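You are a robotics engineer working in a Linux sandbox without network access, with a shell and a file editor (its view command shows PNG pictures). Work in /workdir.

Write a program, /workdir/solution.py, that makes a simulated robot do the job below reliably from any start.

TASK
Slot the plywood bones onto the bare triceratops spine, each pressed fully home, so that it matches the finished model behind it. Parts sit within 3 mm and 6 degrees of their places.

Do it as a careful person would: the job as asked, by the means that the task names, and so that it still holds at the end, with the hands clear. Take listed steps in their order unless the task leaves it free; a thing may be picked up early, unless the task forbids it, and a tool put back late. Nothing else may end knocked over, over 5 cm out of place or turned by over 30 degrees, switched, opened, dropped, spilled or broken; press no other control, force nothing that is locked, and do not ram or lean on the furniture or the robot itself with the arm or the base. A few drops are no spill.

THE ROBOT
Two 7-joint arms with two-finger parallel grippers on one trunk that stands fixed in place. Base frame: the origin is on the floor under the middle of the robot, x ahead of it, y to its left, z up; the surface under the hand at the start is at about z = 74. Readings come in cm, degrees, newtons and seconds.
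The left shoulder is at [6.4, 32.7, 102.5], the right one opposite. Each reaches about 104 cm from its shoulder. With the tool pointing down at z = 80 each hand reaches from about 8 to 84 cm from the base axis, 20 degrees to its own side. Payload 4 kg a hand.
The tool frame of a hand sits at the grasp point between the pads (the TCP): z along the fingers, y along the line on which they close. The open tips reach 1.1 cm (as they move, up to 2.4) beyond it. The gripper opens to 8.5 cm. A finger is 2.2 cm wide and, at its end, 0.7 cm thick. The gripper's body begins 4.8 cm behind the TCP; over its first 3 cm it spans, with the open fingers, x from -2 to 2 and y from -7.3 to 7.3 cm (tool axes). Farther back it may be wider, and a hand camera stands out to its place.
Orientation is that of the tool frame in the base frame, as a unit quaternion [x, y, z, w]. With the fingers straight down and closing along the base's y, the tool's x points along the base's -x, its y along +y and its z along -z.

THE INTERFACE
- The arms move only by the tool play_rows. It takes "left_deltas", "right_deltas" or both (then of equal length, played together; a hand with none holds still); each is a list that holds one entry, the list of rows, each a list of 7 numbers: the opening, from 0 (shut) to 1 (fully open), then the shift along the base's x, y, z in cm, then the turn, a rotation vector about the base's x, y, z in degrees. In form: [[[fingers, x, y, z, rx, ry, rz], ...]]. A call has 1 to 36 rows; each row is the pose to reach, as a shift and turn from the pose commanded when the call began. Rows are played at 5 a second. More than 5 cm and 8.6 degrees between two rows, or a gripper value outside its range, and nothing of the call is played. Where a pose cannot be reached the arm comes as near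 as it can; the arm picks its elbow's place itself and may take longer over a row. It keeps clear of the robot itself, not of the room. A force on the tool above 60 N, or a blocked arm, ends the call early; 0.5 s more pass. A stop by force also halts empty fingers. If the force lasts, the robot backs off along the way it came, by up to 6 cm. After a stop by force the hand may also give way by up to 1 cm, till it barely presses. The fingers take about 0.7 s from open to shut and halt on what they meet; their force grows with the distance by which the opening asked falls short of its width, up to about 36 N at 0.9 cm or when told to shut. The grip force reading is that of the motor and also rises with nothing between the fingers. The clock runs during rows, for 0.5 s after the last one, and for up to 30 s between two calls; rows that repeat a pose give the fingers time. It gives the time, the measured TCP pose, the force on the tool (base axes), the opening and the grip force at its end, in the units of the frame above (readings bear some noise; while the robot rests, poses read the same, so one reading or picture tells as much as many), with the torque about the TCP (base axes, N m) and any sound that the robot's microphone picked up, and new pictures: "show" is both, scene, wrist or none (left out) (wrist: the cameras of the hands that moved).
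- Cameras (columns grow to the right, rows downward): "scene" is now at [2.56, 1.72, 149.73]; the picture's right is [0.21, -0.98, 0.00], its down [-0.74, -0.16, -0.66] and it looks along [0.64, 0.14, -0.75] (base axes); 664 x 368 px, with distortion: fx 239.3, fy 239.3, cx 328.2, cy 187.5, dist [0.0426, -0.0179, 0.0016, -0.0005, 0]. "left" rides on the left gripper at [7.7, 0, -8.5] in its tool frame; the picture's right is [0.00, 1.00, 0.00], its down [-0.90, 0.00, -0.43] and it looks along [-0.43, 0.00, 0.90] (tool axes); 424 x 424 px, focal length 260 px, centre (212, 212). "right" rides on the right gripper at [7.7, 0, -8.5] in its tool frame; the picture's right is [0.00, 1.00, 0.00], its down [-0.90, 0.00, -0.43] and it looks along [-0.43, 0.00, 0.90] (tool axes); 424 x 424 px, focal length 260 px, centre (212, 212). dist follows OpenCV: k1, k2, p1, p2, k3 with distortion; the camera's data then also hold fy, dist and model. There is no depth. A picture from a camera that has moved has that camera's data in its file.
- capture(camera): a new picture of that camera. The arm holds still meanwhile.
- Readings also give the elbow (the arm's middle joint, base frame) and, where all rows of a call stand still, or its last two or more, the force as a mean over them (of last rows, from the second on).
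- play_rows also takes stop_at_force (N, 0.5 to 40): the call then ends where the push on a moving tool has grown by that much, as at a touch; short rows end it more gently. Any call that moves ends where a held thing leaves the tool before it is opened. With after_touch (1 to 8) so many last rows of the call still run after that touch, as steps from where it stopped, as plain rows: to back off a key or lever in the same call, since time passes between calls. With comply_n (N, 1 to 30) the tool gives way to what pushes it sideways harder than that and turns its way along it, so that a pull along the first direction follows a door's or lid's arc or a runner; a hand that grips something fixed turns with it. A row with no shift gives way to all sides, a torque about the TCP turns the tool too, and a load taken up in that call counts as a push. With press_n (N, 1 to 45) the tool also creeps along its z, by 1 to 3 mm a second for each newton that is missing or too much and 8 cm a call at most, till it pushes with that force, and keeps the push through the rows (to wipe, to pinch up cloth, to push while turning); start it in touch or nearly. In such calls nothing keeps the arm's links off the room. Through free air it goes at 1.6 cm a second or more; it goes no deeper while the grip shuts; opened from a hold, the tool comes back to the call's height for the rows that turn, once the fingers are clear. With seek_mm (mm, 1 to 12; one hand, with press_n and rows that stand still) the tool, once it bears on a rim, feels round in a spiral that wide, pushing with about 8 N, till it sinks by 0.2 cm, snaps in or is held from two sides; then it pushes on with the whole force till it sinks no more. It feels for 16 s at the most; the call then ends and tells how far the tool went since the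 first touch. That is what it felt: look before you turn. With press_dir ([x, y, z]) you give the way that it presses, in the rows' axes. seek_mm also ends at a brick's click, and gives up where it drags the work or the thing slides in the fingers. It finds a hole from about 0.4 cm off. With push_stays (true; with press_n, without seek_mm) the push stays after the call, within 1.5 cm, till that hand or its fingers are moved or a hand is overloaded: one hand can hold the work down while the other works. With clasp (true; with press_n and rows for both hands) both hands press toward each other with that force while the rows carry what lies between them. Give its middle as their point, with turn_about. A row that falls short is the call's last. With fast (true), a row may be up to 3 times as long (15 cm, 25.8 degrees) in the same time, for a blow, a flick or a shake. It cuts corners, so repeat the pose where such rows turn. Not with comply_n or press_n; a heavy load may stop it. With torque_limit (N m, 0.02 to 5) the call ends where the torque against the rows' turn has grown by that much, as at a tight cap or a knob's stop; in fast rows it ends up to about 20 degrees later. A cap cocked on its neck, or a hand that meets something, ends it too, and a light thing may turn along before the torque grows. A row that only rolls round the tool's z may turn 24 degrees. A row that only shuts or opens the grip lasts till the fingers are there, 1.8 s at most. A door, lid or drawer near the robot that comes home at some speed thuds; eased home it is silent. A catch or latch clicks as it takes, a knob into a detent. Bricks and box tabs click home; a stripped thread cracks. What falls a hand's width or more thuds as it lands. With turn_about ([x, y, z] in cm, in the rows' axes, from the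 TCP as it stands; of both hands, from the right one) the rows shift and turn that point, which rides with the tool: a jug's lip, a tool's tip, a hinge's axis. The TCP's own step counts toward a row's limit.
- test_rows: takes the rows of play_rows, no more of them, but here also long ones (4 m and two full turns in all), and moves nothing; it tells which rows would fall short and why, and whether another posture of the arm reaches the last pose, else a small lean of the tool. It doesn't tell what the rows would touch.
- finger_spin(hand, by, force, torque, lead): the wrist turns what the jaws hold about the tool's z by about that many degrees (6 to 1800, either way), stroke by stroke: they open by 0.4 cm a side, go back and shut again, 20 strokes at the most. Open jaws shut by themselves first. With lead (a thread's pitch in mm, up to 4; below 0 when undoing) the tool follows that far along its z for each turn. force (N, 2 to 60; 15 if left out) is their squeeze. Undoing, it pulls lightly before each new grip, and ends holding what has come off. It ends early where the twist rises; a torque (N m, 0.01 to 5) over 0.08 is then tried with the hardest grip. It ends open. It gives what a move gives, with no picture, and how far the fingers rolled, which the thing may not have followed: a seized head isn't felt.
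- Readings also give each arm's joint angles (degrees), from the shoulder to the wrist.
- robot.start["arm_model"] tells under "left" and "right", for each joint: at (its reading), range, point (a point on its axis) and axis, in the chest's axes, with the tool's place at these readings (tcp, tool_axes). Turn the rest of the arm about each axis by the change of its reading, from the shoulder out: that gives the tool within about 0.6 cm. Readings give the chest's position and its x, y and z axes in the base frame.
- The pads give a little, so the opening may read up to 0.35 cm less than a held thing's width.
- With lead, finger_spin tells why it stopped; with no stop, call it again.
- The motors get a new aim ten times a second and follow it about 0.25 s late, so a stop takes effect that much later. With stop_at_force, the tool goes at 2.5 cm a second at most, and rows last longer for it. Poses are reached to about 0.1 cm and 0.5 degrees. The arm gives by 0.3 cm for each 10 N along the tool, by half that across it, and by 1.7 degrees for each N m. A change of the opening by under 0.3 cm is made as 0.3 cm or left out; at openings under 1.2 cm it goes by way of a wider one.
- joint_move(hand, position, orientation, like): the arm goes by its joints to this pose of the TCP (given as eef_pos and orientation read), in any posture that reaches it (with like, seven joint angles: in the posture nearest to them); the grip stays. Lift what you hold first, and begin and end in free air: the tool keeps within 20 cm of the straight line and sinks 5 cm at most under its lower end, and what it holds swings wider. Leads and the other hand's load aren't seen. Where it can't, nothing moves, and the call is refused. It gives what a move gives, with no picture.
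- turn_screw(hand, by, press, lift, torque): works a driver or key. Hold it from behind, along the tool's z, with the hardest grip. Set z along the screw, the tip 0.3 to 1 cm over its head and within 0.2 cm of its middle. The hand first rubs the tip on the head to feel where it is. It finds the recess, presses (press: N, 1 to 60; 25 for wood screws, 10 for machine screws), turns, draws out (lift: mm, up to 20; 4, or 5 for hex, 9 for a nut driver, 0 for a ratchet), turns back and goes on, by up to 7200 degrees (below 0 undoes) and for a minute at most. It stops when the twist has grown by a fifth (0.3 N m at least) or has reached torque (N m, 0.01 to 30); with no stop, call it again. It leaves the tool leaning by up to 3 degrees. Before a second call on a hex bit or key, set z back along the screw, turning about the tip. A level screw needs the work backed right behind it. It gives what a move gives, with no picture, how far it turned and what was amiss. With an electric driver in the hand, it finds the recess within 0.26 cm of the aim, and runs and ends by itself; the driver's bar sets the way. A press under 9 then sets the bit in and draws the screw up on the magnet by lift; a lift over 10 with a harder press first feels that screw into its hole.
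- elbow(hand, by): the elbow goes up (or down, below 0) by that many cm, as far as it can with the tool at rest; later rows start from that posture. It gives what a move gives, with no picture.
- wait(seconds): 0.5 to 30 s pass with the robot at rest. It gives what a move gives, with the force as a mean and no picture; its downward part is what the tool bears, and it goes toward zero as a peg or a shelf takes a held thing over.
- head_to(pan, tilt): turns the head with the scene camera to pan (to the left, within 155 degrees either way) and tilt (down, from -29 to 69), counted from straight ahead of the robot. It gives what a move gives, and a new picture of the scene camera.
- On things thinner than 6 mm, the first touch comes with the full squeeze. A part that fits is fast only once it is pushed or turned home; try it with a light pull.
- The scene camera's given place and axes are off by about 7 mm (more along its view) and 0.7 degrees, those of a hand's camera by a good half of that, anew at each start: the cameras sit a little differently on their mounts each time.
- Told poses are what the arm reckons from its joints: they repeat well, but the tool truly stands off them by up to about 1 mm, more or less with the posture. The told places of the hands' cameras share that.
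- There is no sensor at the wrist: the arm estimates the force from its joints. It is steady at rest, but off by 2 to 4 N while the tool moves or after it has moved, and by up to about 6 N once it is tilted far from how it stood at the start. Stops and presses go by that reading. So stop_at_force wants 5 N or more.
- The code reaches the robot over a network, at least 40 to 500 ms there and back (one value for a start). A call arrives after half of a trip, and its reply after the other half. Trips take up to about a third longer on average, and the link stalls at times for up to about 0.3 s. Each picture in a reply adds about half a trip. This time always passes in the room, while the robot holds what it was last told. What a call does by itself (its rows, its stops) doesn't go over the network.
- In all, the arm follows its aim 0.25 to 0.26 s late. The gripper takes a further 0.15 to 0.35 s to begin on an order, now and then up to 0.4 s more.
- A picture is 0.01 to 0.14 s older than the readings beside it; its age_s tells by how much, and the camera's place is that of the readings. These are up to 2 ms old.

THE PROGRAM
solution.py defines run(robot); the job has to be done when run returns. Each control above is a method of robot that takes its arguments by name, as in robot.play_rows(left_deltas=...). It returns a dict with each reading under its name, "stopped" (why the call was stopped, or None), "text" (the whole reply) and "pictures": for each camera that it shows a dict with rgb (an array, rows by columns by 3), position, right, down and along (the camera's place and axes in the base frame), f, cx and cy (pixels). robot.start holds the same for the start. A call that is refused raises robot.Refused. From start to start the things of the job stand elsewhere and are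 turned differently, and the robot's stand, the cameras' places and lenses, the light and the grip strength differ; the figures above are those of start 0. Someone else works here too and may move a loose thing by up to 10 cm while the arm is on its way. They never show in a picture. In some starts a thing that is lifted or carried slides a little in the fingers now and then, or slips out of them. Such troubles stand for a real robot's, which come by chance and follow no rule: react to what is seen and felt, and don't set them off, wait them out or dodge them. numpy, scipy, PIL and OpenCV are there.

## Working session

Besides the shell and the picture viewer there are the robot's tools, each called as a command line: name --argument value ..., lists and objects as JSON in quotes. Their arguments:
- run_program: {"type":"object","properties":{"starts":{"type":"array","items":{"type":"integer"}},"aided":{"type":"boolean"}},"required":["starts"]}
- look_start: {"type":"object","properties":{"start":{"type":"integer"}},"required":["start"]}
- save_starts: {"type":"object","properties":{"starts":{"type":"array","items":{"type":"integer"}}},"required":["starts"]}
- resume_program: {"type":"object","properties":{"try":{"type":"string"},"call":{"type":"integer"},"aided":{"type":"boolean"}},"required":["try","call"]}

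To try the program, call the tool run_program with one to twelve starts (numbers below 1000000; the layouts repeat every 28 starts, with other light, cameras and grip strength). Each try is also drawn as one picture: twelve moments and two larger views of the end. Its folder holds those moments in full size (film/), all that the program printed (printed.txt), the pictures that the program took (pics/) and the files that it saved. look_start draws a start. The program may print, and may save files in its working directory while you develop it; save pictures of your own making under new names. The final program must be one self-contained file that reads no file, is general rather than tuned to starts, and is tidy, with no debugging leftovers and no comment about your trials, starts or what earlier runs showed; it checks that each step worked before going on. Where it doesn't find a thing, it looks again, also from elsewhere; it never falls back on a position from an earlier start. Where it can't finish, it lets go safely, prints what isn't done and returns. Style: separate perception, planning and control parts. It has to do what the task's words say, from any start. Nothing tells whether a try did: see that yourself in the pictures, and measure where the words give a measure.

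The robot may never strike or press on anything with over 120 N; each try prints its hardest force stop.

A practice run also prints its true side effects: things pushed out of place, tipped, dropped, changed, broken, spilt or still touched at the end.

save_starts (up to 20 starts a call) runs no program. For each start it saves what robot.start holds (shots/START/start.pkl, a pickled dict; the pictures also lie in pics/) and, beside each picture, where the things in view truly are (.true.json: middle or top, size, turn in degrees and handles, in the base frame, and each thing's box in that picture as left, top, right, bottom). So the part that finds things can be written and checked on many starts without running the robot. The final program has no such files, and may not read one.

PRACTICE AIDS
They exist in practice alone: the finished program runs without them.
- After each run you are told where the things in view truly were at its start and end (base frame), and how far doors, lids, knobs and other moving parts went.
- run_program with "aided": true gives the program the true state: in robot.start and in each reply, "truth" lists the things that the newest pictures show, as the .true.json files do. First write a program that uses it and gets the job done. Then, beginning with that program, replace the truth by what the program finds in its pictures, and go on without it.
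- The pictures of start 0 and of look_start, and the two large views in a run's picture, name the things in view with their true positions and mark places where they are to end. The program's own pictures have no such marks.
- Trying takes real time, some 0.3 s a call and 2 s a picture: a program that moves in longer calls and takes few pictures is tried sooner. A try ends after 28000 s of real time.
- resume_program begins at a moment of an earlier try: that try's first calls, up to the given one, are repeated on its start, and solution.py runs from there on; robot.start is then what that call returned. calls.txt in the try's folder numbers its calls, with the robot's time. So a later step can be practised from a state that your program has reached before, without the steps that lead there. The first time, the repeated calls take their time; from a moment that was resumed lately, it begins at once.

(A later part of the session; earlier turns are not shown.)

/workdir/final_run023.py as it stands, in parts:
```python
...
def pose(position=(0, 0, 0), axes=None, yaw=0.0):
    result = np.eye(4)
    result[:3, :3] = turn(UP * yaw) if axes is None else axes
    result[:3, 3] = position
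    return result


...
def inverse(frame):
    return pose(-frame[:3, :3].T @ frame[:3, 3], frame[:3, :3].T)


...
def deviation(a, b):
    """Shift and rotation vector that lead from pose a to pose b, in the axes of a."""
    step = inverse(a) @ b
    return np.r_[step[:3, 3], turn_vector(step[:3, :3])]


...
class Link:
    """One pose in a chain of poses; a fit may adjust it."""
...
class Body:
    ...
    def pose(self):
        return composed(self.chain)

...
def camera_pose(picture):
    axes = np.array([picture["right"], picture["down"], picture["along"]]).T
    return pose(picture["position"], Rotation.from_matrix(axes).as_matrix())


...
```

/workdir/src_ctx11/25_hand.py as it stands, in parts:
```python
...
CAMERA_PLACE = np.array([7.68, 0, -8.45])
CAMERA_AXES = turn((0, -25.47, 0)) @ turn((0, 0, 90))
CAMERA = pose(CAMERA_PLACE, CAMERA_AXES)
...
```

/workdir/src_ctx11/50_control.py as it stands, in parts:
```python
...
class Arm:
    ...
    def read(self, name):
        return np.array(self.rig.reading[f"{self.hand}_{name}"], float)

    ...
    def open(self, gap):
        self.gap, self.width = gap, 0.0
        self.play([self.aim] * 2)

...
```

```bash
cd /workdir && grep -n "CAMERA\|\.mount\|calibrated" src/*.py && cat src/35_estimation.py
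```

```text
src/25_hand.py:6:CAMERA_PLACE = np.array([7.68, 0, -8.45])
src/25_hand.py:7:CAMERA_AXES = turn((0, -25.47, 0)) @ turn((0, 0, 90))
src/25_hand.py:8:CAMERA = pose(CAMERA_PLACE, CAMERA_AXES)
src/40_planning.py:211:        direction = axes @ CAMERA_AXES[:, 2]
src/40_planning.py:213:            tool = pose(target - distance * direction - axes @ CAMERA_PLACE, axes)
src/50_control.py:35:        self.link, self.mount = Link(self.aim), Link()
src/50_control.py:36:        self.calibrated = False
src/50_control.py:69:        self.link.pose = camera_pose(picture) @ inverse(CAMERA)
src/60_job.py:80:        view, other = View(arm.picture(), arm.mount), self.partner(arm)
src/60_job.py:82:        view.hide(transform(arm.link.pose, own.corners[:own.seen_by_own_camera]), 4 if arm.calibrated else 14)
src/60_job.py:110:        return view if view and locate(self.world, board, view, ARM_PLAY if arm.calibrated else MOUNT_PLAY) else None
src/60_job.py:141:            if len(sightings) >= 3 and calibrate(self.world, arm.mount, sightings):
src/60_job.py:142:                arm.calibrated = True
src/60_job.py:564:            if not arm.calibrated:


SURE, FAIR, CLEAR_LEAD = 0.5, 0.38, 0.07
STANDING = (2, 2, 0.06, 0.1, 0.1, 5)
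MOUNT_PLAY = (0.4, 0.4, 0.7, 0.5, 0.5, 0.5)
ARM_PLAY = (0.04, 0.04, 0.04, 0.07, 0.07, 0.07)
PAIR_PLAY = (0.12, 0.12, 0.12, 0.15, 0.15, 0.15)
GRIP_PLAY = (0.6, 0.08, 0.6, 0.5, 8, 0.5)
SEAT_PLAY = (0.05, 0.05, 0.05, 0.7, 0.7, 0.7)
LOOSE_PLAY = (1, 1, 1, 15, 15, 15)
# How a piece may have slid between the pads: along its x and z, and about its normal.
SLIDES = ((0, 0, 0), (0, -1, 0), (0, 0, 14), (0, 0, -14), (1.2, 0, 0), (-1.2, 0, 0), (0, -2, 0), (0, -3, 0))


def best_fit(scenes, freedom, guesses, rate, rivals=1):
    """Fits from one guess ({link: pose}) after another and keeps the best fit. Returns its rating; 0 if none is fair.

    A sure fit yields only to a clearly better one, and ends the search once that many rivals have been tried.
    """
    for view, _ in scenes:
        view.slack.pose = np.eye(4)
    before = {link: link.pose for link in freedom}
    best, kept = FAIR, before
    for tried, guess in enumerate(guesses, 1):
        for link in freedom:
            link.pose = guess.get(link, before[link])
        rating = rate(fit(scenes, freedom, WIDE_STEPS))
        if rating > best + CLEAR_LEAD * (best > SURE):
            best, kept = rating, {link: link.pose for link in freedom}
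        for link in freedom:
            link.pose = kept[link]
        if best > SURE and tried >= rivals:
            break
    return 0 if kept is before else best


def board_support(found, group, view=None):
    """A board counts as seen only if both its wood and its plywood are."""
    return np.sqrt(support(found, group[:1], view) * support(found, group[1:] or group, view))


def table_outline(view):
    """The corners (x, y) of the table's top, from a picture of all of it."""
    xs, ys = np.arange(10.0, 135), np.arange(-95.0, 96)
    grid = np.stack(np.broadcast_arrays(xs[:, None], ys, TABLE_HEIGHT), -1)
    plain = (view.sample(view.likeness("grey"), grid) > 0) & (np.abs(view.sample(view.shade[..., 2], grid)) < 0.55)
    _, parts = cv2.connectedComponents(cv2.morphologyEx(plain.astype(np.uint8), cv2.MORPH_OPEN, np.ones((5, 5))))
    middle = parts[30:75, 60:130]
    rows, columns = np.nonzero(parts == np.bincount(middle[middle > 0], minlength=1).argmax())
    return cv2.convexHull(np.c_[xs[rows], ys[columns]].astype(np.float32))[:, 0]


def can_stand(world, board, place):
    """Whether a pose is on the table, clear of the other boards, and not yet ruled out."""
    if any(separation(place, old)[0] < 6 for old in board.not_at):
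        return False
    core = transform(place, 0.8 * board.fixed[0].plate.cloud * (1, 1, 0) + UP)
    return board is world.model or (world.inside_table(place[:3, 3]) > 7 and all(
        other.fixed[0].distances(core).min() > 0 for other in world.boards if other.found))


def both_ways(world, board, place):
    """A pose of a board and its reverse; first the one that points as the board is believed to."""
    reverse = place @ pose((2 * BASE_OFFSET * (board not in world.holders), 0, 0), yaw=180)
    return sorted((place, reverse), key=lambda way: separation(board.link.pose, way)[1])


def survey(world, view, least):
    """Finds roughly where the boards stand, in a picture of the whole table. least is the lowest score that counts."""
    if world.table_top is None:
        world.table_top = table_outline(view)
    low, high = world.table_top.min(0), world.table_top.max(0)
    for board in [world.spine, *world.holders, world.model]:
        group = world.intact(board)
        if not board.found:
            area = ((high[0] - 40, low[1] + 9), high + (5, -9)) if board is world.model else (low + 7, (88, high[1] - 9))
            for score, place in search(view, colour_samples(group, board.link.pose), board.height, *area, 1.0, 25):
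                if score > least and can_stand(world, board, place):
                    board.link.pose = both_ways(world, board, place)[0] if board.measured else place
                    board.found = True
                    break
        if board.found:
            view.hide([transform(body.pose, body.plate.points) for body in group], 1)


def board_guesses(world, board, view):
    """Where a board was, and then where the colours suggest that it is now.

    A holder that is no longer full looks much the same either way round, so it keeps its way.
    """
    was, group = board.link.pose, world.intact(board)
    samples = colour_samples(group, was)
    yield {board.link: was}
    for _, place in search(view, samples, board.height, was[:2, 3] - 13, was[:2, 3] + 13, 0.5, 3):
        ways = both_ways(world, board, place)
        if board in world.holders:
            ways = [place] if len(group) > len(STOCK[board.name]) else ways[:1]
        yield from ({board.link: way} for way in ways)


def locate(world, board, view, play):
    """Measures where a board stands, if the view shows it. Its edges alone may hide a shift along them."""
    group = world.intact(board)
    board.level()
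    was = board.link.pose
    seen = best_fit([(view, group)], {board.link: STANDING, view.slack: play}, board_guesses(world, board, view),
                    lambda found: board_support(found, group), 2 if board in world.holders else 3)
    board.measured = board.measured or seen > 0
    if separation(was, board.link.pose)[0] > 2:
        board.slid_from = None
    return seen


def calibrate(world, mount, sightings):
    """Measures a camera's mount from (view, board) pairs in which the boards stood still."""
    scenes = [(view, world.group(board)) for view, board in sightings]
    freedom = {mount: MOUNT_PLAY, **{board.link: STANDING for _, board in sightings},
               **{view.slack: ARM_PLAY for view, _ in sightings}}
    return best_fit(scenes, freedom, [{}], lambda found: min(board_support(found, group, view) for view, group in scenes))


def rib_evidence(world, view):
    """For each order of the ribs, how well the finished model in this view bears it out."""
    evidence = {}
    for ribs in itertools.permutations(RIBS):
        world.dress_model(ribs)
        found = match(view, world.model.fixed, 2)
        evidence[ribs] = sum((edges.agreement() - 0.4).sum() for edges in found)
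    return evidence


def slid_guesses(piece):
    return [{piece.link: piece.link.pose @ pose((x, 0, z), turn((0, angle, 0)))} for x, z, angle in SLIDES]


def gauge_spin(world, frill, own, other):
    """The frill's scalloped rim fits at several angles. Finds the one at which its slot fits too."""
    spins = [turned_about(np.eye(4), (0, angle, 0), frill.plate.middle) for angle in SCALLOP * np.array([0, 1, -1, 2, -2])]
    best_fit([(view.around(frill.middle, 8), world.bodies()) for view in (own, other)],
             {frill.link: GRIP_PLAY, other.slack: PAIR_PLAY}, [{frill.link: frill.link.pose @ spin} for spin in spins],
             lambda found: support(found, [frill]), len(spins))


def gauge(world, piece, own, other):
    """Measures the spine and a piece held over it, with the holding hand's camera and the other's."""
    spine, mounted = world.group(world.spine), world.on(world.spine)
    world.spine.level()
    for bone in mounted:
        bone.link.pose = bone.seat
    freedom = {world.spine.link: STANDING, piece.link: GRIP_PLAY, other.slack: PAIR_PLAY,
               **{bone.link: SEAT_PLAY for bone in mounted}}
    return best_fit([(view, spine + [piece]) for view in (own, other)], freedom, slid_guesses(piece),
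                    lambda found: min(board_support(found, spine), 1.2 * support(found, [piece])))


def gauge_held(world, piece, views, by_faces):
    """Measures how a piece lies in a hand. The first view is that hand's own."""
    freedom = {piece.link: GRIP_PLAY if by_faces else LOOSE_PLAY, **{view.slack: PAIR_PLAY for view in views[1:]}}
    return best_fit([(view.around(piece.middle, 8), world.bodies()) for view in views], freedom, slid_guesses(piece),
                    lambda found: support(found, [piece]))


def gauge_seated(world, piece, view):
    """Measures how a released piece sits on the spine."""
    spine = world.group(world.spine)
    freedom = {world.spine.link: STANDING, piece.link: (0.1, 0.1, 0.6, 1, 4, 1), view.slack: PAIR_PLAY}
    guesses = [{piece.link: shifted(piece.link.pose, UP * height)} for height in (0, 1.2)]
    return best_fit([(view, spine)], freedom, guesses,
                    lambda found: min(board_support(found, spine), 1.2 * support(found, [piece])))
```

```bash
cd /workdir && cat src/60_job.py
```

```text
# ======================================================================================
# The job
# ======================================================================================

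CUBE = np.array(list(itertools.product((-1, 1), repeat=3)))
ATTEMPTS = 9
LIKELY, PLAUSIBLE = 0.45, 0.25


class Step:
    """A seat, the piece that is to fill it, and the tool poses that have been tried on that while it lay loose."""

    def __init__(self, kind, seat):
        self.kind, self.seat = kind, seat
        self.piece, self.failed = None, []
        self.snapped = self.done = False


class Job:
    def __init__(self, robot):
        self.rig, self.world = Rig(robot), World()
        self.arms = [Arm(self.rig, hand) for hand in HANDS]
        self.steps = []

    def partner(self, arm):
        return self.arms[1 - self.arms.index(arm)]

    # ---- getting about

    def travel(self, arm, goal):
        """Takes a hand over everything to a pose, or to the ceiling over it.

        The other hand, if empty, first makes way where it would be met or hemmed in.
        """
        other = self.partner(arm)
        legs = route(self.world, arm, arm.aim, goal)
        if not other.width:
            retreat = route(self.world, other, other.aim, other.model.park)
            if min(arm_gap(arm.model, legs, other.model.spheres(other.aim)),
                   arm_gap(other.model, retreat, arm.model.spheres(raised(self.world, arm, goal)))) < ARM_CLEARANCE:
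                other.follow(retreat)
        if not arm.follow(legs, 3.0 if arm.width else 4.5):
            raise Trouble(f"the {arm.hand} arm did not get to its goal")
        arm.raise_elbow()

    def park(self, arm):
        self.travel(arm, arm.model.park)
        if arm.twisted:
            arm.unwind()

    def straighten(self, arm):
        """Parks an arm in the posture that the plans count on, whatever its posture is now."""
        rise = arm.model.park[2, 3] - arm.aim[2, 3]
        if rise > 1:
            arm.follow(arm.line(shifted(arm.aim, UP * rise)))
        if not arm.unwind():
            self.travel(arm, arm.model.park)
            arm.unwind()

    def untwist(self):
        for arm in self.arms:
            if arm.twisted:
                self.straighten(arm)

    def withdraw(self, arm):
        """Rises straight, and then on to the ceiling."""
        clear = shifted(arm.aim, UP * LOW_HOVER)
        arm.follow(arm.line(clear) + route(self.world, arm, clear, clear), 2.0)

    def get_clear(self, arm):
        """Feels a hand's way up to the ceiling, backing off from what it meets."""
        for attempt in range(4):
            if arm.feel(route(self.world, arm, arm.aim, arm.aim)):
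                return
            arm.feel(arm.line(arm.aim @ pose((0, 0, -3))), 2 * TOUCH)

    # ---- looking

    def look(self, arm):
        view, other = View(arm.picture(), arm.mount), self.partner(arm)
        own = arm.shape
        view.hide(transform(arm.link.pose, own.corners[:own.seen_by_own_camera]), 4 if arm.calibrated else 14)
        view.hide(transform(other.link.pose, other.shape.corners), 3)
        centres, radii = other.model.spheres(other.link.pose)
        view.hide(centres[:13, None] + 0.8 * radii[:13, None, None] * CUBE, 0)
        return view

    def look_at(self, arm, target, preference, distances):
        """A view of a point from a viewpoint of that kind, or None."""
        arm.gap = FULL_GAP
        tool = vantage(self.world, arm, target, distances, preference)
        if tool is None:
            return None
        self.travel(arm, tool)
        return self.look(arm)

    def overview(self):
        """Finds the boards that are not known, with the head camera."""
        for pan, tilt, least in ((0, 50, 0.1), (15, 42, 0.1), (-15, 42, 0.1), (0, 46, -0.2)):
            picture = self.rig.call("head_to", pan=pan, tilt=tilt)["pictures"]["scene"]
            survey(self.world, View(picture, Link()), least)
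            if all(board.found for board in self.world.boards):
                return
        raise Trouble("not found: " + ", ".join(board.name for board in self.world.boards if not board.found))

    def visit(self, arm, board, preference, distances=(30, 35, 40)):
        """Looks at a board and measures it. Returns the view, or None."""
        target = board.link.pose[:3, 3] + UP * (3 if board in self.world.holders else 7)
        view = self.look_at(arm, target, preference, distances)
        return view if view and locate(self.world, board, view, ARM_PLAY if arm.calibrated else MOUNT_PLAY) else None

    def find(self, arm, board):
        """Looks for a board from several sides, and then over the whole table."""
        board.not_at, may_be_upset = [], board in self.world.holders and board.measured
        for attempt in range(5):
            if attempt:
                for each in self.arms:
                    self.park(each)
                board.found = False
                board.not_at.append(board.link.pose)
                self.overview()
            for upset, roll in [(False, -60), (False, 60)] + [(True, 60), (True, -60)] * may_be_upset:
                board.upset = upset
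                if self.visit(arm, board, from_above(arm.model, roll), (34, 40)):
                    return
        raise Trouble(f"the {board.name} is not to be seen")

    def prepare(self, arm):
        """Measures how a hand's camera sits on its mount."""
        spine = self.world.spine
        for attempt in range(3):
            holder = min(self.world.holders, key=lambda board: np.linalg.norm(board.link.pose[:3, 3] - arm.model.shoulder))
            sightings = []
            for board, roll in ((holder, -70), (holder, 70), (spine, 20), (spine, None)):
                preference = facing(spine.link.pose[:3, 1], 40) if roll is None else from_above(arm.model, roll)
                view = self.visit(arm, board, preference)
                if view:
                    sightings.append((view, board))
                elif roll is not None:
                    self.find(arm, board)
            if len(sightings) >= 3 and calibrate(self.world, arm.mount, sightings):
                arm.calibrated = True
                return
        raise Trouble(f"the {arm.hand} camera's pictures do not agree")

    def read_model(self):
        """The order of the ribs on the finished model, from tail to head."""
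        model, totals = self.world.model, {}
        for arm, elevation in itertools.product(self.arms[::-1], (24, 36)):
            view = self.visit(arm, model, facing(model.link.pose[:3, 1], elevation), (30, 36, 42, 50))
            if view:
                for ribs, evidence in rib_evidence(self.world, view).items():
                    totals[ribs] = totals.get(ribs, 0) + evidence
                best, second = sorted(totals, key=totals.get)[:-3:-1]
                self.world.dress_model(best)
                if totals[best] - totals[second] > 12:
                    return best
        if not totals:
            model.found = False
            model.not_at.append(model.link.pose)
            raise Trouble("the finished model is not to be seen")
        return best

    # ---- taking a piece from its holder

    def sight(self, arm, board, tool):
        """Looks at a board from over a pose of the tool. Tells whether it still stands where it was."""
        was, arm.gap = board.link.pose, FULL_GAP
        self.travel(arm, shifted(tool, UP * 12))
        if not locate(self.world, board, self.look(arm), ARM_PLAY):
            self.find(arm, board)
        distance, angle = separation(was, board.link.pose)
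        return distance < 1 and angle < 4

    def pinch(self, arm, tool):
        """Comes down from above and shuts the fingers there. Tells whether they hold plywood."""
        arm.open(PICK_GAP)
        if arm.feel(descent(self.world, arm, tool)) and arm.grasp():
            return True
        arm.open(PICK_GAP)
        self.withdraw(arm)
        return False

    def slide(self, board, goal, arm, handle):
        """Slides a board along the table, by something that stands on it."""
        move = inverse(board.origin) @ goal
        if self.sight(arm, board, board.link.pose @ handle) and self.pinch(arm, board.link.pose @ handle):
            origin = board.slid_from = board.origin
            arm.feel(arm.line(shifted(origin @ move @ handle, UP * 0.1)), 25)
            arm.relax()
            arm.open(PICK_GAP)
            board.link.pose = arm.tool @ inverse(handle)
            self.withdraw(arm)
            self.sight(arm, board, arm.aim @ pose((0, 0, 9)))
            board.slid_from = origin

    def make_room(self):
        """Slides boards a little nearer where the steps ahead are out of easy reach."""
        for attempt in range(3):
            slide = plan_slide(self.world, self.arms, [(step.kind, step.seat) for step in self.steps if not step.piece])
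            if slide is None:
                return
            self.slide(*slide)

    def take(self, step):
        """Lifts a piece for a step just clear of its holder."""
        self.untwist()
        for attempt in range(4):
            plan = plan_step(self.world, self.arms, step.kind, step.seat)
            if plan is None or plan.cost > 2 * AWKWARD:
                self.make_room()
                plan = plan_step(self.world, self.arms, step.kind, step.seat)
            if plan is None:
                step.piece = stock(self.world, step.kind)[0]
                return step.piece.pass_to(self.world.table)
            arm, piece = plan.arm, plan.piece
            if self.sight(arm, piece.carrier, piece.pose @ plan.grasp):
                break
        else:
            raise Trouble("its holder does not stay in one place")
        step.piece = piece
        if not self.pinch(arm, piece.pose @ plan.grasp):
            piece.pass_to(self.world.nowhere)
            raise Trouble("the fingers did not find it in its holder")
        piece.put(arm, inverse(plan.grasp))
        piece.seat = plan.seat
        arm.follow(arm.line(shifted(arm.aim, UP * (HOLDER_DEPTH + 0.4))), 0.8)

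    # ---- getting back a piece that is loose

    def observe(self, piece, target, preference, distances):
        """A list with a clue to a lost piece, if either hand can get such a view of the target."""
        for arm in sorted(self.arms, key=lambda arm: np.linalg.norm(target - arm.model.shoulder)):
            self.park(self.partner(arm))
            view = self.look_at(arm, target, preference, distances)
            if view:
                for board in [*self.world.holders, self.world.spine]:
                    if np.linalg.norm((board.link.pose[:3, 3] - target)[:2]) < 22 and view.shows(board.link.pose[:3, 3]):
                        locate(self.world, board, view, ARM_PLAY)
                view.slack.pose = np.eye(4)
                return [Clue(self.world, view, piece)]
        return []

    def examine(self, step, clues, place, lost_at):
        """Adds views of a place from more and more sides. Tells whether they show the lost piece."""
        piece, heading = step.piece, bearing(place)
        usual = [self.world.spine.link.pose @ step.seat, piece.first_place.pose]
        for sides in ((-55, 55), (0, 140), (-140, None)):
            for side in sides:
                preference = (facing(unit(piece.pose[:3, 1] * (1, 1, 0)), 40) if side is None
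                              else along(turn(UP * (heading + side)) @ turn((0, 55, 0))[:, 0]))
                clues += self.observe(piece, place, preference, (27, 31, 36))
            rating = locate_stray(self.world, piece, clues, lost_at, usual)
            if rating > LIKELY and sum(clue.view.shows(piece.middle) for clue in clues) > 2:
                return True
            if rating > PLAUSIBLE:
                place = piece.middle
            elif sides[0] == 0:
                break
        return rating > FAIR

    def search(self, step):
        """Looks for a lost piece under where it was last, and then all over the table."""
        piece, was = step.piece, step.piece.pose
        lost_at, clues, examined = np.r_[piece.middle[:2], TABLE_HEIGHT + 3], [], []
        spots = lattice((38, -45, TABLE_HEIGHT), (90, 45, TABLE_HEIGHT), 30).reshape(-1, 3)
        boards = [board.link.pose[:3, 3] + 2 * UP for board in [*self.world.holders, self.world.spine]]
        for spot in [lost_at] + sorted(spots, key=lambda spot: np.linalg.norm(spot - lost_at)):
            clues += self.observe(piece, spot, along(-UP), (42, 36))
            places = itertools.chain(likely_places(self.world, clues, lost_at) if clues else [], [lost_at], boards)
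            fresh = (place for place in places if all(np.linalg.norm((place - old)[:2]) > 7 for old in examined))
            place = next(fresh, None)
            if place is not None:
                examined.append(place)
                if self.examine(step, clues, place, lost_at):
                    return piece.pass_to(self.world.table)
        piece.link.pose = was
        raise Stuck("it is lost")

    def poise(self, plan):
        """Brings the shut fingers to just over a piece. Tells whether they got there."""
        arm, over = plan.arm, shifted(plan.tool, UP)
        self.travel(arm, shifted(over, plan.entry))
        arm.open(0)
        return arm.feel(descent(self.world, arm, shifted(over, plan.entry))) and arm.feel(arm.line(over))

    def draw_out(self, step):
        """Slides a loose piece into the open under a fingertip."""
        piece = step.piece
        plan = plan_drag(self.world, self.arms, piece, step.failed)
        if plan is None:
            raise Stuck("it lies where the fingers cannot get at it")
        arm = plan.arm
        step.failed.append(inverse(piece.pose) @ plan.tool)
        self.park(self.partner(arm))
        piece.pass_to(self.world.nowhere)
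        if self.poise(plan):
            arm.feel(arm.line(shifted(plan.tool, -0.4 * UP)), 0.75 * TOUCH)
            pressed = shifted(arm.tool, -0.45 * UP)
            arm.feel(arm.line(pressed, shifted(pressed, plan.leave)), 2.5 * TOUCH)
            piece.link.pose = shifted(piece.link.pose, (arm.tool - pressed)[:3, 3] * (1, 1, 0))
            arm.feel(arm.line(shifted(arm.tool, UP), shifted(arm.tool, UP + plan.entry)), 2 * TOUCH)

    def pick_up(self, step):
        """Takes hold of a loose piece, and lifts it clear unless it stands in its slot."""
        piece, step.snapped = step.piece, False
        plan = plan_pickup(self.world, self.arms, piece, step.seat, step.failed)
        if plan is None:
            if not any(seating_grasps(self.world, arm, piece, step.seat) for arm in self.arms):
                raise Stuck("no hand can get at its seat")
            self.draw_out(step)
            raise Trouble("it lay where it could not be gripped")
        arm, outside, slot = plan.arm, shifted(plan.tool, plan.entry), in_slot(self.world, piece, step.seat)
        step.failed.append(plan.grasp.tool)
        self.park(self.partner(arm))
        self.travel(arm, outside)
        arm.open(plan.grasp.gap)
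        if arm.feel(descent(self.world, arm, outside)) and arm.feel(arm.line(plan.tool)) and arm.grasp(plan.grasp.width):
            piece.put(arm, inverse(plan.grasp.tool))
            piece.seat, freed = slot, shifted(plan.tool, plan.leave)
            if self.can_seat(piece) or arm.feel(arm.line(freed) + route(self.world, arm, freed, freed), 1.5 * TOUCH):
                step.failed.pop()
                return
            arm.feel(arm.line(*[freed] * bool(arm.aim[2, 3] > freed[2, 3]), plan.tool), 2 * TOUCH)
        piece.pass_to(self.world.nowhere)
        arm.open(plan.grasp.gap)
        if arm.aim[2, 3] < outside[2, 3]:
            arm.feel(arm.line(outside), 2 * TOUCH)
        raise Trouble("it could not be picked up")

    def set_down(self, piece):
        """Lays a held piece on the table."""
        arm = piece.carrier
        tool = free_place(self.world, arm, piece)
        self.travel(arm, tool)
        arm.feel(descent(self.world, arm, tool))
        arm.open(min(arm.width + 4, FULL_GAP))
        piece.pass_to(self.world.nowhere)
        self.get_clear(arm)

    # ---- changing the grasp

    def can_seat(self, piece):
        return (piece.seat is not None
                and seat_cost(self.world, piece.carrier, piece, held_grasp(piece), piece.seat) < np.inf)

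    def hand_over(self, piece, grasp, frame):
        """Brings a held piece to a pose, where the other hand takes it with that grasp."""
        giver, taker = piece.carrier, self.partner(piece.carrier)
        self.park(taker)
        self.travel(giver, frame @ inverse(piece.link.pose))
        taker.open(grasp.gap)
        views = [self.look(giver)]
        for tool in stand_offs(taker, piece, grasp):
            self.travel(taker, tool)
            views.append(self.look(taker))
        if not gauge_held(self.world, piece, views, held_grasp(piece).width == PLY):
            self.park(taker)
            self.set_down(piece)
            raise Trouble("it is not to be seen how it lies in the hand")
        held, tool = held_grasp(piece), piece.pose @ grasp.tool
        if not hands_fit(held, grasp, 0.25) or taker.model.strain(tool) == np.inf:
            return
        leaver = taker
        if (taker.follow(taker.line(tool @ pose((0, 0, -5.5))), 2.0) and taker.feel(taker.line(tool))
                and taker.grasp(grasp.width)):
            leaver, piece.seat = giver, None
            piece.put(taker, inverse(grasp.tool))
        leaver.open((held if leaver is giver else grasp).gap)
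        leaver.follow(leaver.line(leaver.aim @ pose((0, 0, -6)), leaver.aim @ pose((0, 0, -STAND_OFF))), 1.5)
        self.park(leaver)
        if leaver is taker:
            raise Trouble("the other hand could not take it over")

    def regrasp(self, step):
        """Passes a piece from hand to hand until it is held in a way that suits its seat."""
        piece = step.piece
        relay = Relay(self.world, self.arms, piece, step.seat)
        for attempt in range(5):
            cost, grasp, frame = relay.plan(piece.carrier, held_grasp(piece))
            if grasp is None:
                break
            self.hand_over(piece, grasp, frame)
        cost, piece.seat = best_seat(self.world, piece.carrier, piece, held_grasp(piece), step.seat)
        if cost == np.inf:
            self.set_down(piece)
            raise Trouble("it cannot be seated the way it is held")

    # ---- putting it on the spine

    def carrier_of(self, kind):
        """The mounted bone that a leg of that kind hangs on, or None."""
        return next((step.piece for step in self.steps if step.done and step.kind == CARRIERS[kind][0]), None)

    def home(self, piece):
        """The tool's pose when the piece that it holds is home."""
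        seat = piece.seat
        if piece.kind in CARRIERS:
            bone = self.carrier_of(piece.kind)
            seat = bone.link.pose @ inverse(bone.seat) @ seat
        return self.world.spine.link.pose @ seat @ inverse(piece.link.pose)

    def watch(self, arm, piece):
        """Brings the other hand to where it sees the held piece over its place."""
        other, home = self.partner(arm), self.home(piece)
        seated = home @ piece.link.pose
        target = transform(seated, slot_end(piece.kind)) + UP * 2.5
        obstacles = [arm.model.spheres(tool) for tool in (arm.aim, home)]
        other.gap = FULL_GAP
        for attempt in range(2):
            for preference, distances in ((facing(seated[:3, 1], 28), (26, 31, 36)), (anywhere, (30, 38, 46))):
                tool = vantage(self.world, other, target, distances, preference, obstacles)
                if tool is not None:
                    return self.travel(other, tool)
            self.park(other)
        raise Trouble("there is no view of its place")

    def measure(self, arm, piece):
        """Measures the held piece and the spine. A piece whose pose in the hand is not to be seen is laid down."""
        other = self.partner(arm)
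        views = self.look(arm), self.look(other)
        if piece.kind == "frill" and in_slot(self.world, piece, piece.seat) is None:
            gauge_spin(self.world, piece, *views)
        rating = gauge(self.world, piece, *views)
        if rating < SURE and any(locate(self.world, self.world.spine, view, ARM_PLAY) for view in views[::-1]):
            rating = gauge(self.world, piece, *views)
            if not rating and not gauge_held(self.world, piece, views, True):
                self.park(other)
                self.set_down(piece)
        elif not rating:
            self.park(arm)
            self.find(other, self.world.spine)
        if not rating:
            raise Trouble("it and its place are not both to be seen")

    def hover(self, arm, piece):
        """Lowers a held piece to just over its slot."""
        aside = np.zeros(3)
        if piece.kind in CARRIERS:
            aside = -0.6 * np.sign(SLOT_ENDS[piece.kind][0]) * self.world.spine.link.pose[:3, 0]
        for attempt in range(4):
            was = self.home(piece)
            self.travel(arm, shifted(was, aside))
            self.watch(arm, piece)
            self.measure(arm, piece)
            if not self.can_seat(piece):
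                raise Trouble("the grasp does not suit its seat")
            if np.all(np.array(separation(was, self.home(piece))) < (2, 20)):
                break
        if not arm.feel(descent(self.world, arm, shifted(self.home(piece), aside + UP * LOW_HOVER))):
            raise Trouble("it met something on its way down")

    def press(self, step, arm, home):
        """Presses a piece down and notes whether it snaps. Tells whether it went into its slot."""
        self.rig.snapped = False
        try:
            return arm.press(home)
        finally:
            step.snapped = step.snapped or self.rig.snapped

    def insert(self, step):
        """Feeds a piece from over its slot into it and presses it home. One that will not go in is laid down."""
        piece, arm = step.piece, step.piece.carrier
        for attempt in range(4):
            for look in range(3):
                was = self.home(piece)
                self.measure(arm, piece)
                change = separation(was, self.home(piece))[0]
                if change < 0.35:
                    break
                if change > 2:
                    raise Trouble("it is no longer over its slot")
                arm.feel(arm.line(shifted(self.home(piece), UP * LOW_HOVER)))
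            home = self.home(piece)
            if self.press(step, arm, home) or step.snapped:
                return
            arm.follow(arm.line(shifted(arm.tool, UP * (home[2, 3] + LOW_HOVER - arm.tool[2, 3]))), 0.8)
        self.set_down(piece)
        raise Trouble("it does not go into its slot")

    def sits_home(self, arm, piece, tolerance):
        """Takes a hand away from a piece. Tells whether the other hand's camera shows that in its seat."""
        other = self.partner(arm)
        self.withdraw(arm)
        seen = gauge_seated(self.world, piece, self.look(other))
        if not seen:
            self.park(arm)
            view = self.look_at(other, piece.middle, facing(piece.pose[:3, 1], 38), (26, 31, 36))
            seen = view and gauge_seated(self.world, piece, view)
        return seen and np.all(np.array(separation(piece.link.pose, piece.seat)) < tolerance)

    def release(self, step):
        """Lets go of a piece in its slot, presses on its top unless it has snapped, and checks that it is home."""
        piece, arm = step.piece, step.piece.carrier
        arm.open(RELEASE_GAP)
        piece.put(self.world.spine, piece.seat)
        if not step.snapped and self.sits_home(arm, piece, (0.6, 7)):
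            plan = plan_push(self.world, arm, piece)
            if plan and self.poise(plan):
                self.press(step, arm, plan.tool)
        if not step.snapped:
            raise Trouble("it has not snapped home")
        if not self.sits_home(arm, piece, (0.2, 4)):
            raise Trouble("it is not seen to be home")

    # ---- the whole

    def advance(self, step):
        """Carries a step on from wherever its piece is."""
        if step.piece is None:
            self.take(step)
        piece = step.piece
        if piece.carrier in (self.world.nowhere, self.world.spine):
            piece.pass_to(self.world.nowhere)
            self.search(step)
        if piece.carrier is self.world.table:
            piece.seat = in_slot(self.world, piece, step.seat)
            if step.snapped and piece.seat is not None:
                step.done = True
                return piece.put(self.world.spine, piece.seat)
            self.pick_up(step)
        if not self.can_seat(piece):
            self.regrasp(step)
        if in_slot(self.world, piece, step.seat) is None:
            self.hover(piece.carrier, piece)
        else:
            self.watch(piece.carrier, piece)
        self.insert(step)
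        self.release(step)
        step.done = True

    def recover(self):
        """After trouble: notes what the hands no longer hold, and gets them clear of things."""
        for arm in self.arms:
            arm.aim = arm.link.pose = arm.tool
            if not (arm.holding and self.world.on(arm)):
                for piece in self.world.on(arm):
                    piece.pass_to(self.world.nowhere)
                if arm.gap == 0:
                    arm.open(max(arm.width, PLY) + PICK_GAP - PLY)
        for arm in self.arms:
            self.get_clear(arm)
        self.untwist()

    def persist(self, name, action, attempts):
        """Tries an action again and again. Tells whether it worked."""
        for attempt in range(attempts):
            try:
                if attempt:
                    self.recover()
                action()
                return True
            except Exception as trouble:
                print(f"{name}: {trouble}")
                if isinstance(trouble, Stuck):
                    break
        return False

    def get_ready(self):
        for arm in self.arms:
            self.straighten(arm)
        self.overview()
        for arm in self.arms:
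            if not arm.calibrated:
                self.prepare(arm)
        self.steps = [Step(kind, seat) for kind, seat in seats(self.read_model())]
        self.make_room()

    def empty_hands(self):
        self.recover()
        for arm in self.arms:
            for piece in self.world.on(arm):
                self.set_down(piece)
        for arm in self.arms:
            self.straighten(arm)

    def is_due(self, step, last_round):
        """A leg waits for the bone that it hangs on, and the frill for the forelegs, whose way it bars."""
        if step.done or step.kind in CARRIERS and not self.carrier_of(step.kind):
            return False
        return step.kind != "frill" or last_round or all(leg.done for leg in self.steps if leg.kind == "foreleg")

    def run(self):
        if not self.persist("getting ready", self.get_ready, 4):
            print("Not done: no piece has been put on the spine.")
        for last_round, step in itertools.product((False, False, True), self.steps):
            action = functools.partial(self.advance, step)
            if self.is_due(step, last_round) and not self.persist(step.kind, action, ATTEMPTS):
                self.persist("letting go", self.empty_hands, 3)
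        self.persist("parking", lambda: [self.park(arm) for arm in self.arms], 3)
        for step in self.steps:
            if not step.done:
                print(f"Not done: a {step.kind} is not on the spine.")


def run(robot):
    Job(robot).run()
```

```bash
cd /workdir && sed -n 1,140p src/30_perception.py
```

```text
# ======================================================================================
# Perception: draw the kit as it is believed to stand and compare that with pictures
# ======================================================================================

FINE = 3
FACES = 5
TOP_FACE, FLAT_FACE = 2, 4
WIDE_STEPS = (12, 9, 6, 4, 3, 2, 2)
# Each colour as (log red/green, log blue/green), counted from the colour of the table.
TINTS = {"grey": (0, 0), "wood": (0.23, -0.35), "rim": (0.35, -0.45), "brown": (0.4, -0.45), "pale": (0.04, -0.19),
         "yellow": (0.22, -1.0), "orange": (0.5, -0.72), "green": (-0.38, -0.6), "blue": (-0.52, 0.44)}


def camera_pose(picture):
    axes = np.array([picture["right"], picture["down"], picture["along"]]).T
    return pose(picture["position"], Rotation.from_matrix(axes).as_matrix())


class View:
    """A picture, the camera that took it, and a mask of the pixels that count.

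    The camera's pose is the told one, then the error of its mount, then this view's own error.
    """

    def __init__(self, picture, mount):
        self.focal = float(picture["f"])
        self.centre = np.array([picture["cx"], picture["cy"]]) - 0.5
        rgb = np.asarray(picture["rgb"])
        if picture.get("dist") is not None:
            lens = np.array([[self.focal, 0, self.centre[0]], [0, picture.get("fy", self.focal), self.centre[1]],
                             [0, 0, 1]])
            plain = lens.copy()
            plain[1, 1] = self.focal
            rgb = cv2.undistort(rgb, lens, np.asarray(picture["dist"], float), None, plain)
        self.rgb = rgb.astype(np.float32)
        self.slack = Link()
        self.chain = [Link(camera_pose(picture)), mount, self.slack]
        self.mask = np.zeros(rgb.shape[:2], np.uint8)
        self.mask[4:-4, 4:-4] = 1

    @property
    def pose(self):
        return composed(self.chain)

    def project(self, points):
        seen = transform(inverse(self.pose), points)
        return seen[..., :2] / np.maximum(seen[..., 2:], 1e-3) * self.focal + self.centre

    def sample(self, image, points):
        at = self.project(points).clip(-1e4, 1e4).astype(np.float32)
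        return cv2.remap(image, at[..., 0], at[..., 1], cv2.INTER_LINEAR)

    def shows(self, point):
        at = self.project(point)
        return bool(np.all((at > 15) & (at < np.array(self.mask.shape[::-1]) - 15))
                    and self.around(point, 3).mask.mean() > 0.3)

    def hide(self, solids, margin):
        """Masks convex solids, each given by its corners."""
        covered = np.zeros_like(self.mask)
        for corners in solids:
            if transform(inverse(self.pose), corners)[:, 2].min() > 0.5:
                cv2.fillConvexPoly(covered, cv2.convexHull(self.project(corners).astype(np.int32)), 1)
        self.mask[cv2.dilate(covered, np.ones((2 * margin + 1,) * 2, np.uint8)) > 0] = 0

    def around(self, point, radius):
        """The part of the view that shows a ball."""
        part, middle = copy.copy(self), self.project(point)
        reach = radius * self.focal / np.linalg.norm(point - self.pose[:3, 3]) + 12
        size = np.array(self.mask.shape[::-1])
        x0, y0 = np.clip(middle - reach, 0, size - 20).astype(int)
        x1, y1 = np.clip(middle + reach, 20, size).astype(int)
        part.rgb, part.centre = self.rgb[y0:y1, x0:x1].copy(), self.centre - (x0, y0)
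        part.mask = np.pad(self.mask[y0 + 4:y1 - 4, x0 + 4:x1 - 4], 4)
        return part

    def shade(self):
        """Each pixel as (log red/green, log blue/green, log brightness), counted from the table's."""
        logs = np.log(cv2.GaussianBlur(self.rgb, (0, 0), 0.8) + 3)
        shade = np.dstack([logs[..., [0, 2]] - logs[..., [1]], logs[..., 1]])
        area = np.stack(np.broadcast_arrays(np.arange(38.0, 88)[:, None], np.arange(-50.0, 50), TABLE_HEIGHT), -1)
        table = self.sample(shade, area)[self.sample(self.mask.astype(np.float32), area) > 0.99]
        if len(table) < 30:
            table = shade.reshape(-1, 3)
        warmth = table[:, 0] - table[:, 1]
        return shade - np.median(table[warmth <= np.quantile(warmth, 0.5)], 0)

    def likeness(self, colour):
        """How much each pixel looks like that colour: 1 or -1, and 0 where masked."""
        aim, tint = np.array(TINTS[colour], np.float32), self.shade[..., :2]
        strength = np.clip(tint @ aim / max(aim @ aim, 1e-6), 0.65, 1.4)
        miss = np.linalg.norm(tint - strength[..., None] * aim, axis=2) / (0.09 + 0.09 * np.linalg.norm(aim))
        alike = 1 / (1 + miss ** 4)
        if colour == "pale":
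            alike *= np.clip(self.shade[..., 2] / 0.2 + 0.5, 0, 1)
        return ((2 * alike - 1) * self.mask).astype(np.float32)


def render(view, bodies):
    """Which face of which body shows at each fine pixel (0 for none), and 1 / its depth."""
    size = np.array(view.rgb.shape[1::-1]) * FINE
    nearness, labels = np.zeros(size[::-1], np.float32), np.zeros(size[::-1], np.uint8)
    focal, centre, to_camera = view.focal * FINE, (view.centre + 0.5) * FINE - 0.5, inverse(view.pose)
    for index, body in enumerate(bodies):
        plate, frame = body.plate, to_camera @ body.pose
        points = transform(frame, plate.points)
        if points[:, 2].min() < 1:
            continue
        pixels = points[:, :2] / points[:, 2:] * focal + centre
        low = np.maximum(np.floor(pixels.min(0)), 0).astype(int)
        high = np.minimum(np.ceil(pixels.max(0)) + 1, size).astype(int)
        if (high <= low).any():
            continue
        count, normals = len(plate.quads), plate.normals @ frame[:3, :3].T
        offsets = (normals * points[plate.anchors]).sum(1)
        faces = np.full((high - low)[::-1], count + 2, np.uint8)
        corners = np.round((pixels - low) * 16).astype(np.int32)
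        for face in np.argsort(-np.linalg.norm(points[plate.quads].mean(1), axis=1)):
            if offsets[face] < 0:
                cv2.fillConvexPoly(faces, corners[plate.quads[face]], int(face), 8, 4)
        for side in (0, 1):
            if offsets[count + side] < 0:
                cv2.fillPoly(faces, [corners[side * count:(side + 1) * count]], count + side, 8, 4)

        def per_face(values, dtype=np.float32):
            return cv2.LUT(faces, np.resize(np.append(values, 0), 256).astype(dtype))

        planes, near = normals / np.minimum(offsets, -1e-3)[:, None], 1 / points[:, 2]
        x, y = (((np.arange(low[i], high[i]) - centre[i]) / focal).astype(np.float32) for i in (0, 1))
        here = np.clip(per_face(planes[:, 0]) * x + per_face(planes[:, 1]) * y[:, None] + per_face(planes[:, 2]),
                       per_face(np.r_[near[plate.quads].min(1), [near.min()] * 2]),
                       per_face(np.r_[near[plate.quads].max(1), [near.max()] * 2]))
        kinds = np.r_[np.arange(count) * (plate.colour == "wood"), FLAT_FACE, FLAT_FACE]
        window = np.s_[low[1]:high[1], low[0]:high[0]]
        in_front = here > nearness[window]
        np.copyto(nearness[window], here, where=in_front)
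        np.copyto(labels[window], per_face(kinds + 1 + FACES * index, np.uint8), where=in_front)
    return labels, nearness
```

```bash
cd /workdir && export OMP_NUM_THREADS=1 OPENBLAS_NUM_THREADS=1 && python3 - <<'E'
p='src/50_control.py'
s=open(p).read()
s=s.replace('''        self.link, self.mount = Link(self.aim), Link()
        self.calibrated = False
''','''        self.link, self.mount = Link(self.aim), Link()
        self.camera = camera_on_tool(self.aim, camera_pose(rig.robot.start["pictures"][hand]))
        self.calibrated = False
''')
s=s.replace("camera_pose(picture) @ inverse(CAMERA)","camera_pose(picture) @ inverse(self.camera)")
open(p,'w').write(s)
p='src/25_hand.py'
s=open(p).read()
s=s.replace('''CAMERA = pose(CAMERA_PLACE, CAMERA_AXES)

''','''CAMERA = pose(CAMERA_PLACE, CAMERA_AXES)
READING_NOISE = 0.12


def camera_on_tool(tool, camera):
    """Where a hand's camera sits on the tool, from the told poses of both. It may stand out along its view."""
    forward = deviation(tool @ CAMERA, camera)[2]
    return CAMERA @ pose((0, 0, forward if abs(forward) > READING_NOISE else 0))

''')
open(p,'w').write(s)
E
diff -r src src_ctx11; cat dev/debug.py | head -80; cat dev/build.py; python3 dev/build.py
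```

```text
diff -r src/25_hand.py src_ctx11/25_hand.py
9,15d8
< READING_NOISE = 0.12
< 
< 
< def camera_on_tool(tool, camera):
<     """Where a hand's camera sits on the tool, from the told poses of both. It may stand out along its view."""
<     forward = deviation(tool @ CAMERA, camera)[2]
<     return CAMERA @ pose((0, 0, forward if abs(forward) > READING_NOISE else 0))
diff -r src/50_control.py src_ctx11/50_control.py
36d35
<         self.camera = camera_on_tool(self.aim, camera_pose(rig.robot.start["pictures"][hand]))
70c69
<         self.link.pose = camera_pose(picture) @ inverse(self.camera)
---
>         self.link.pose = camera_pose(picture) @ inverse(CAMERA)


# ---------------------------------------------------------------- development logging
import pickle as _pickle, time as _time, traceback as _tb
np.set_printoptions(suppress=True, linewidth=220, precision=2)
_LOG = []
_STATE = {"depth": 0, "truth": {}, "n": 0, "job": None}


def _say(*a):
    line = "  " * _STATE["depth"] + " ".join(str(x) for x in a)
    if _STATE.get("replay"):
        print(line, flush=True)
    else:
        with open("trace.txt", "a") as f:
            f.write(line + "\n")


def _name(x):
    for k in ("hand", "kind", "name"):
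        if isinstance(getattr(x, k, None), str):
            return getattr(x, k)
    if isinstance(x, np.ndarray) and x.shape == (4, 4):
        return str(x[:3, 3].round(1))
    return x if isinstance(x, (str, int, float, bool, type(None))) else ""


def _wrap(owner, name, after=None):
    get = owner.__getitem__ if isinstance(owner, dict) else lambda n: getattr(owner, n)
    try:
        f = get(name)
    except (KeyError, AttributeError):
        return

    def g(*a, **k):
        _say(">", name, *[_name(x) for x in a])
        _STATE["depth"] += 1
        t = _time.process_time()
        try:
            r = f(*a, **k)
            if after:
                after(r, *a)
            if isinstance(r, (bool, np.bool_)) or _time.process_time() - t > 3:
                _say("=", _name(r), f"cpu {_time.process_time() - t:.1f}")
            return r
        except Trouble as e:
            _say("TROUBLE", e)
            raise
        except Exception:
            _say("CRASH", _tb.format_exc()[-900:])
            raise
        finally:
            _STATE["depth"] -= 1
    if isinstance(owner, dict):
        owner[name] = g
    else:
        setattr(owner, name, g)


_call = Rig.call


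def _logged_call(self, name, **k):
    try:
        r = _call(self, name, **k)
    except Trouble as e:
        _LOG.append((name, k, "refused " + str(e)))
        _say("REFUSED", name, e)
        raise
    _LOG.append((name, k, r))
    _STATE["n"] += 1
    for t in r.get("truth") or []:
        _STATE["truth"].setdefault(t["name"], []).append(t)
    _STATE["now"] = r.get("truth") or _STATE.get("now")
    heard = [l for l in r["text"].split("\n") if "heard" in l]
    if name in ("play_rows", "joint_move", "wait", "elbow"):
        hands = [h for h in HANDS if h + "_deltas" in k or k.get("hand") == h]
        for h in hands:
            n = len(k.get(h + "_deltas", [[]])[0])
            _say(f"#{_STATE['n']} t{r['t']:.0f} {h[0]} {n}r" + name * (n == 0), np.array(r[h + "_eef_pos"]), "F", np.array(r[h + "_contact_force"]), "gap", r[h + "_finger_gap"],
import glob,sys
parts=[open(f).read().strip('\n') for f in sorted(glob.glob('/workdir/src/*.py'))]
s='\n\n\n'.join(parts)+'\n'
if 'final' not in sys.argv:
    s+=open('/workdir/dev/debug.py').read()
    for f in sys.argv[1:]: s+='\n'+open(f).read()
open('/workdir/solution.py','w').write(s)
compile(s,'solution.py','exec'); print(len(s.split('\n')),'lines')
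2965 lines
```

run_program --starts '[167,24,1016,1012]' --aided true

```text
start 167: the program ran to its end; ended at 1111 s after 408 calls; force stops 0; side effects: none; picture: runs/034_start167/film.png
truly, at the start (base frame, cm): dinosaur spine middle [68.5, 3.4, 80.8], turned 35.0 degrees; middle rib middle [67.1, 42.8, 78.1], turned -152.0 degrees; long rib middle [70.7, 45.5, 78.9], turned -152.0 degrees; short rib middle [63.2, 40.7, 77.4], turned -152.0 degrees; brown hip bone middle [75.1, 37.1, 77.3], turned -152.0 degrees; green hind leg middle [68.5, -25.9, 79.6], turned -93.0 degrees; green hind leg middle [68.1, -33.9, 79.6], turned -93.0 degrees; yellow shoulder bone middle [71.2, 35.0, 77.3], turned -152.0 degrees; blue foreleg middle [63.5, -25.7, 79.3], turned -93.0 degrees; blue foreleg middle [63.1, -33.7, 79.3], turned -93.0 degrees; orange frill middle [67.6, 32.5, 77.7], turned -152.0 degrees; bone holder middle [69.4, 38.6, 74.9], turned -62.0 degrees; leg holder middle [65.8, -29.8, 74.9], turned -93.0 degrees
truly, at the end (base frame, cm): dinosaur spine middle [65.3, 1.5, 80.8], turned 35.0 degrees; middle rib middle [62.4, -0.5, 85.4], turned -144.0 degrees; long rib middle [64.7, 1.1, 84.6], turned -145.0 degrees; short rib middle [67.0, 2.7, 85.8], turned -145.0 degrees; brown hip bone middle [60.1, -2.1, 86.1], turned -144.0 degrees; green hind leg middle [61.5, -5.5, 81.8], turned 35.0 degrees; green hind leg middle [57.4, 0.2, 81.8], turned 35.0 degrees; yellow shoulder bone middle [69.3, 4.3, 85.6], turned -145.0 degrees; blue foreleg middle [72.1, 2.0, 81.4], turned 35.0 degrees; blue foreleg middle [68.0, 7.7, 81.4], turned 35.0 degrees; orange frill middle [72.1, 6.3, 86.1], turned -145.0 degrees
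foreleg: the piece slipped out of the right hand
foreleg: the grasp does not suit its seat
foreleg: the grasp does not suit its seat
middle rib: the grasp does not suit its seat
done 10 CPU 183 calls 408 t 1110.9

start 24: the program ran to its end; ended at 668 s after 258 calls; force stops 0; side effects: none; picture: runs/034_start24/film.png
truly, at the start (base frame, cm): dinosaur spine middle [61.1, -3.7, 80.8], turned 143.0 degrees; middle rib middle [52.5, 28.3, 78.1], turned -147.0 degrees; long rib middle [55.8, 31.3, 78.9], turned -147.0 degrees; short rib middle [48.8, 25.9, 77.4], turned -147.0 degrees; brown hip bone middle [61.0, 23.2, 77.3], turned -147.0 degrees; green hind leg middle [59.1, -29.2, 79.6], turned -114.0 degrees; green hind leg middle [55.9, -36.4, 79.6], turned -114.0 degrees; yellow shoulder bone middle [57.3, 20.9, 77.3], turned -147.0 degrees; blue foreleg middle [54.6, -27.1, 79.3], turned -114.0 degrees; blue foreleg middle [51.3, -34.4, 79.3], turned -114.0 degrees; orange frill middle [53.8, 18.1, 77.7], turned -147.0 degrees; bone holder middle [55.1, 24.3, 74.9], turned -57.0 degrees; leg holder middle [55.2, -31.7, 74.9], turned -114.0 degrees
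truly, at the end (base frame, cm): dinosaur spine middle [57.9, -1.7, 80.8], turned 143.0 degrees; middle rib middle [60.8, -3.8, 85.4], turned 143.0 degrees; long rib middle [58.5, -2.1, 84.6], turned 143.0 degrees; short rib middle [56.3, -0.4, 85.8], turned 143.0 degrees; brown hip bone middle [63.0, -5.5, 86.1], turned 143.0 degrees; green hind leg middle [65.8, -3.3, 81.8], turned 143.0 degrees; green hind leg middle [61.5, -8.8, 81.8], turned 143.0 degrees; yellow shoulder bone middle [54.1, 1.3, 85.6], turned 143.0 degrees; blue foreleg middle [55.5, 4.6, 81.4], turned 143.0 degrees; blue foreleg middle [51.2, -0.9, 81.4], turned 143.0 degrees; orange frill middle [51.4, 3.3, 86.1], turned 143.0 degrees; leg holder middle [55.2, -31.8, 74.9], turned -114.0 degrees
done 10 CPU 111 calls 258 t 667.9

start 1016: the program ran to its end; ended at 564 s after 235 calls; force stops 0; side effects: none; picture: runs/034_start1016/film.png
truly, at the start (base frame, cm): dinosaur spine middle [55.7, -0.7, 80.8], turned -159.0 degrees; middle rib middle [61.0, 33.8, 78.1], turned 170.0 degrees; long rib middle [65.5, 33.8, 78.9], turned 170.0 degrees; short rib middle [56.7, 34.5, 77.4], turned 170.0 degrees; brown hip bone middle [63.9, 24.4, 77.3], turned 170.0 degrees; green hind leg middle [70.4, -19.0, 79.6], turned -86.0 degrees; green hind leg middle [71.0, -26.9, 79.6], turned -86.0 degrees; yellow shoulder bone middle [59.6, 25.1, 77.3], turned 170.0 degrees; blue foreleg middle [65.4, -19.3, 79.3], turned -86.0 degrees; blue foreleg middle [66.0, -27.3, 79.3], turned -86.0 degrees; orange frill middle [55.2, 25.4, 77.7], turned 170.0 degrees; bone holder middle [60.2, 29.1, 74.9], turned -100.0 degrees; leg holder middle [68.2, -23.1, 74.9], turned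 -86.0 degrees
truly, at the end (base frame, cm): dinosaur spine middle [55.7, -0.7, 80.8], turned -159.0 degrees; middle rib middle [59.0, 0.6, 85.4], turned 21.0 degrees; long rib middle [56.4, -0.4, 84.6], turned -159.0 degrees; short rib middle [53.8, -1.4, 85.8], turned 21.0 degrees; brown hip bone middle [61.6, 1.6, 86.1], turned -159.0 degrees; green hind leg middle [61.2, 5.2, 81.8], turned -159.0 degrees; green hind leg middle [63.7, -1.4, 81.8], turned -159.0 degrees; yellow shoulder bone middle [51.2, -2.4, 85.6], turned -159.0 degrees; blue foreleg middle [49.1, 0.5, 81.4], turned -159.0 degrees; blue foreleg middle [51.6, -6.0, 81.4], turned -159.0 degrees; orange frill middle [48.0, -3.6, 86.1], turned -159.0 degrees
done 10 CPU 93 calls 235 t 564.5

start 1012: the program ran to its end; ended at 414 s after 132 calls; force stops 0; side effects: none; picture: runs/034_start1012/film.png
truly, at the start (base frame, cm): dinosaur spine middle [64.6, -10.3, 80.8], turned 12.0 degrees; middle rib middle [55.8, 24.3, 78.1], turned 140.0 degrees; long rib middle [59.6, 22.1, 78.9], turned 140.0 degrees; short rib middle [52.4, 27.1, 77.4], turned 140.0 degrees; brown hip bone middle [53.6, 14.8, 77.3], turned 140.0 degrees; green hind leg middle [60.4, -31.5, 79.6], turned -82.0 degrees; green hind leg middle [61.5, -39.4, 79.6], turned -82.0 degrees; yellow shoulder bone middle [50.2, 17.6, 77.3], turned 140.0 degrees; blue foreleg middle [55.4, -32.2, 79.3], turned -82.0 degrees; blue foreleg middle [56.6, -40.1, 79.3], turned -82.0 degrees; orange frill middle [46.5, 20.0, 77.7], turned 140.0 degrees; bone holder middle [52.7, 20.6, 74.9], turned -130.0 degrees; leg holder middle [58.5, -35.8, 74.9], turned -82.0 degrees
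truly, at the end (base frame, cm): dinosaur spine middle [64.6, -10.3, 80.8], turned 12.0 degrees; middle rib middle [55.8, 24.3, 78.1], turned 140.0 degrees; long rib middle [59.6, 22.1, 78.9], turned 140.0 degrees; short rib middle [52.4, 27.1, 77.4], turned 140.0 degrees; brown hip bone middle [53.6, 14.8, 77.3], turned 140.0 degrees; green hind leg middle [60.4, -31.5, 79.6], turned -82.0 degrees; green hind leg middle [61.5, -39.4, 79.6], turned -82.0 degrees; yellow shoulder bone middle [50.2, 17.6, 77.3], turned 140.0 degrees; blue foreleg middle [55.4, -32.2, 79.3], turned -82.0 degrees; blue foreleg middle [56.6, -40.1, 79.3], turned -82.0 degrees; orange frill middle [46.5, 20.0, 77.7], turned 140.0 degrees; leg holder middle [58.5, -35.8, 74.9], turned -82.0 degrees
getting ready: the left camera's pictures do not agree
getting ready: the left camera's pictures do not agree
getting ready: the left camera's pictures do not agree
getting ready: the left camera's pictures do not agree
Not done: no piece has been put on the spine.
done 0 CPU 133 calls 132 t 414.2
```

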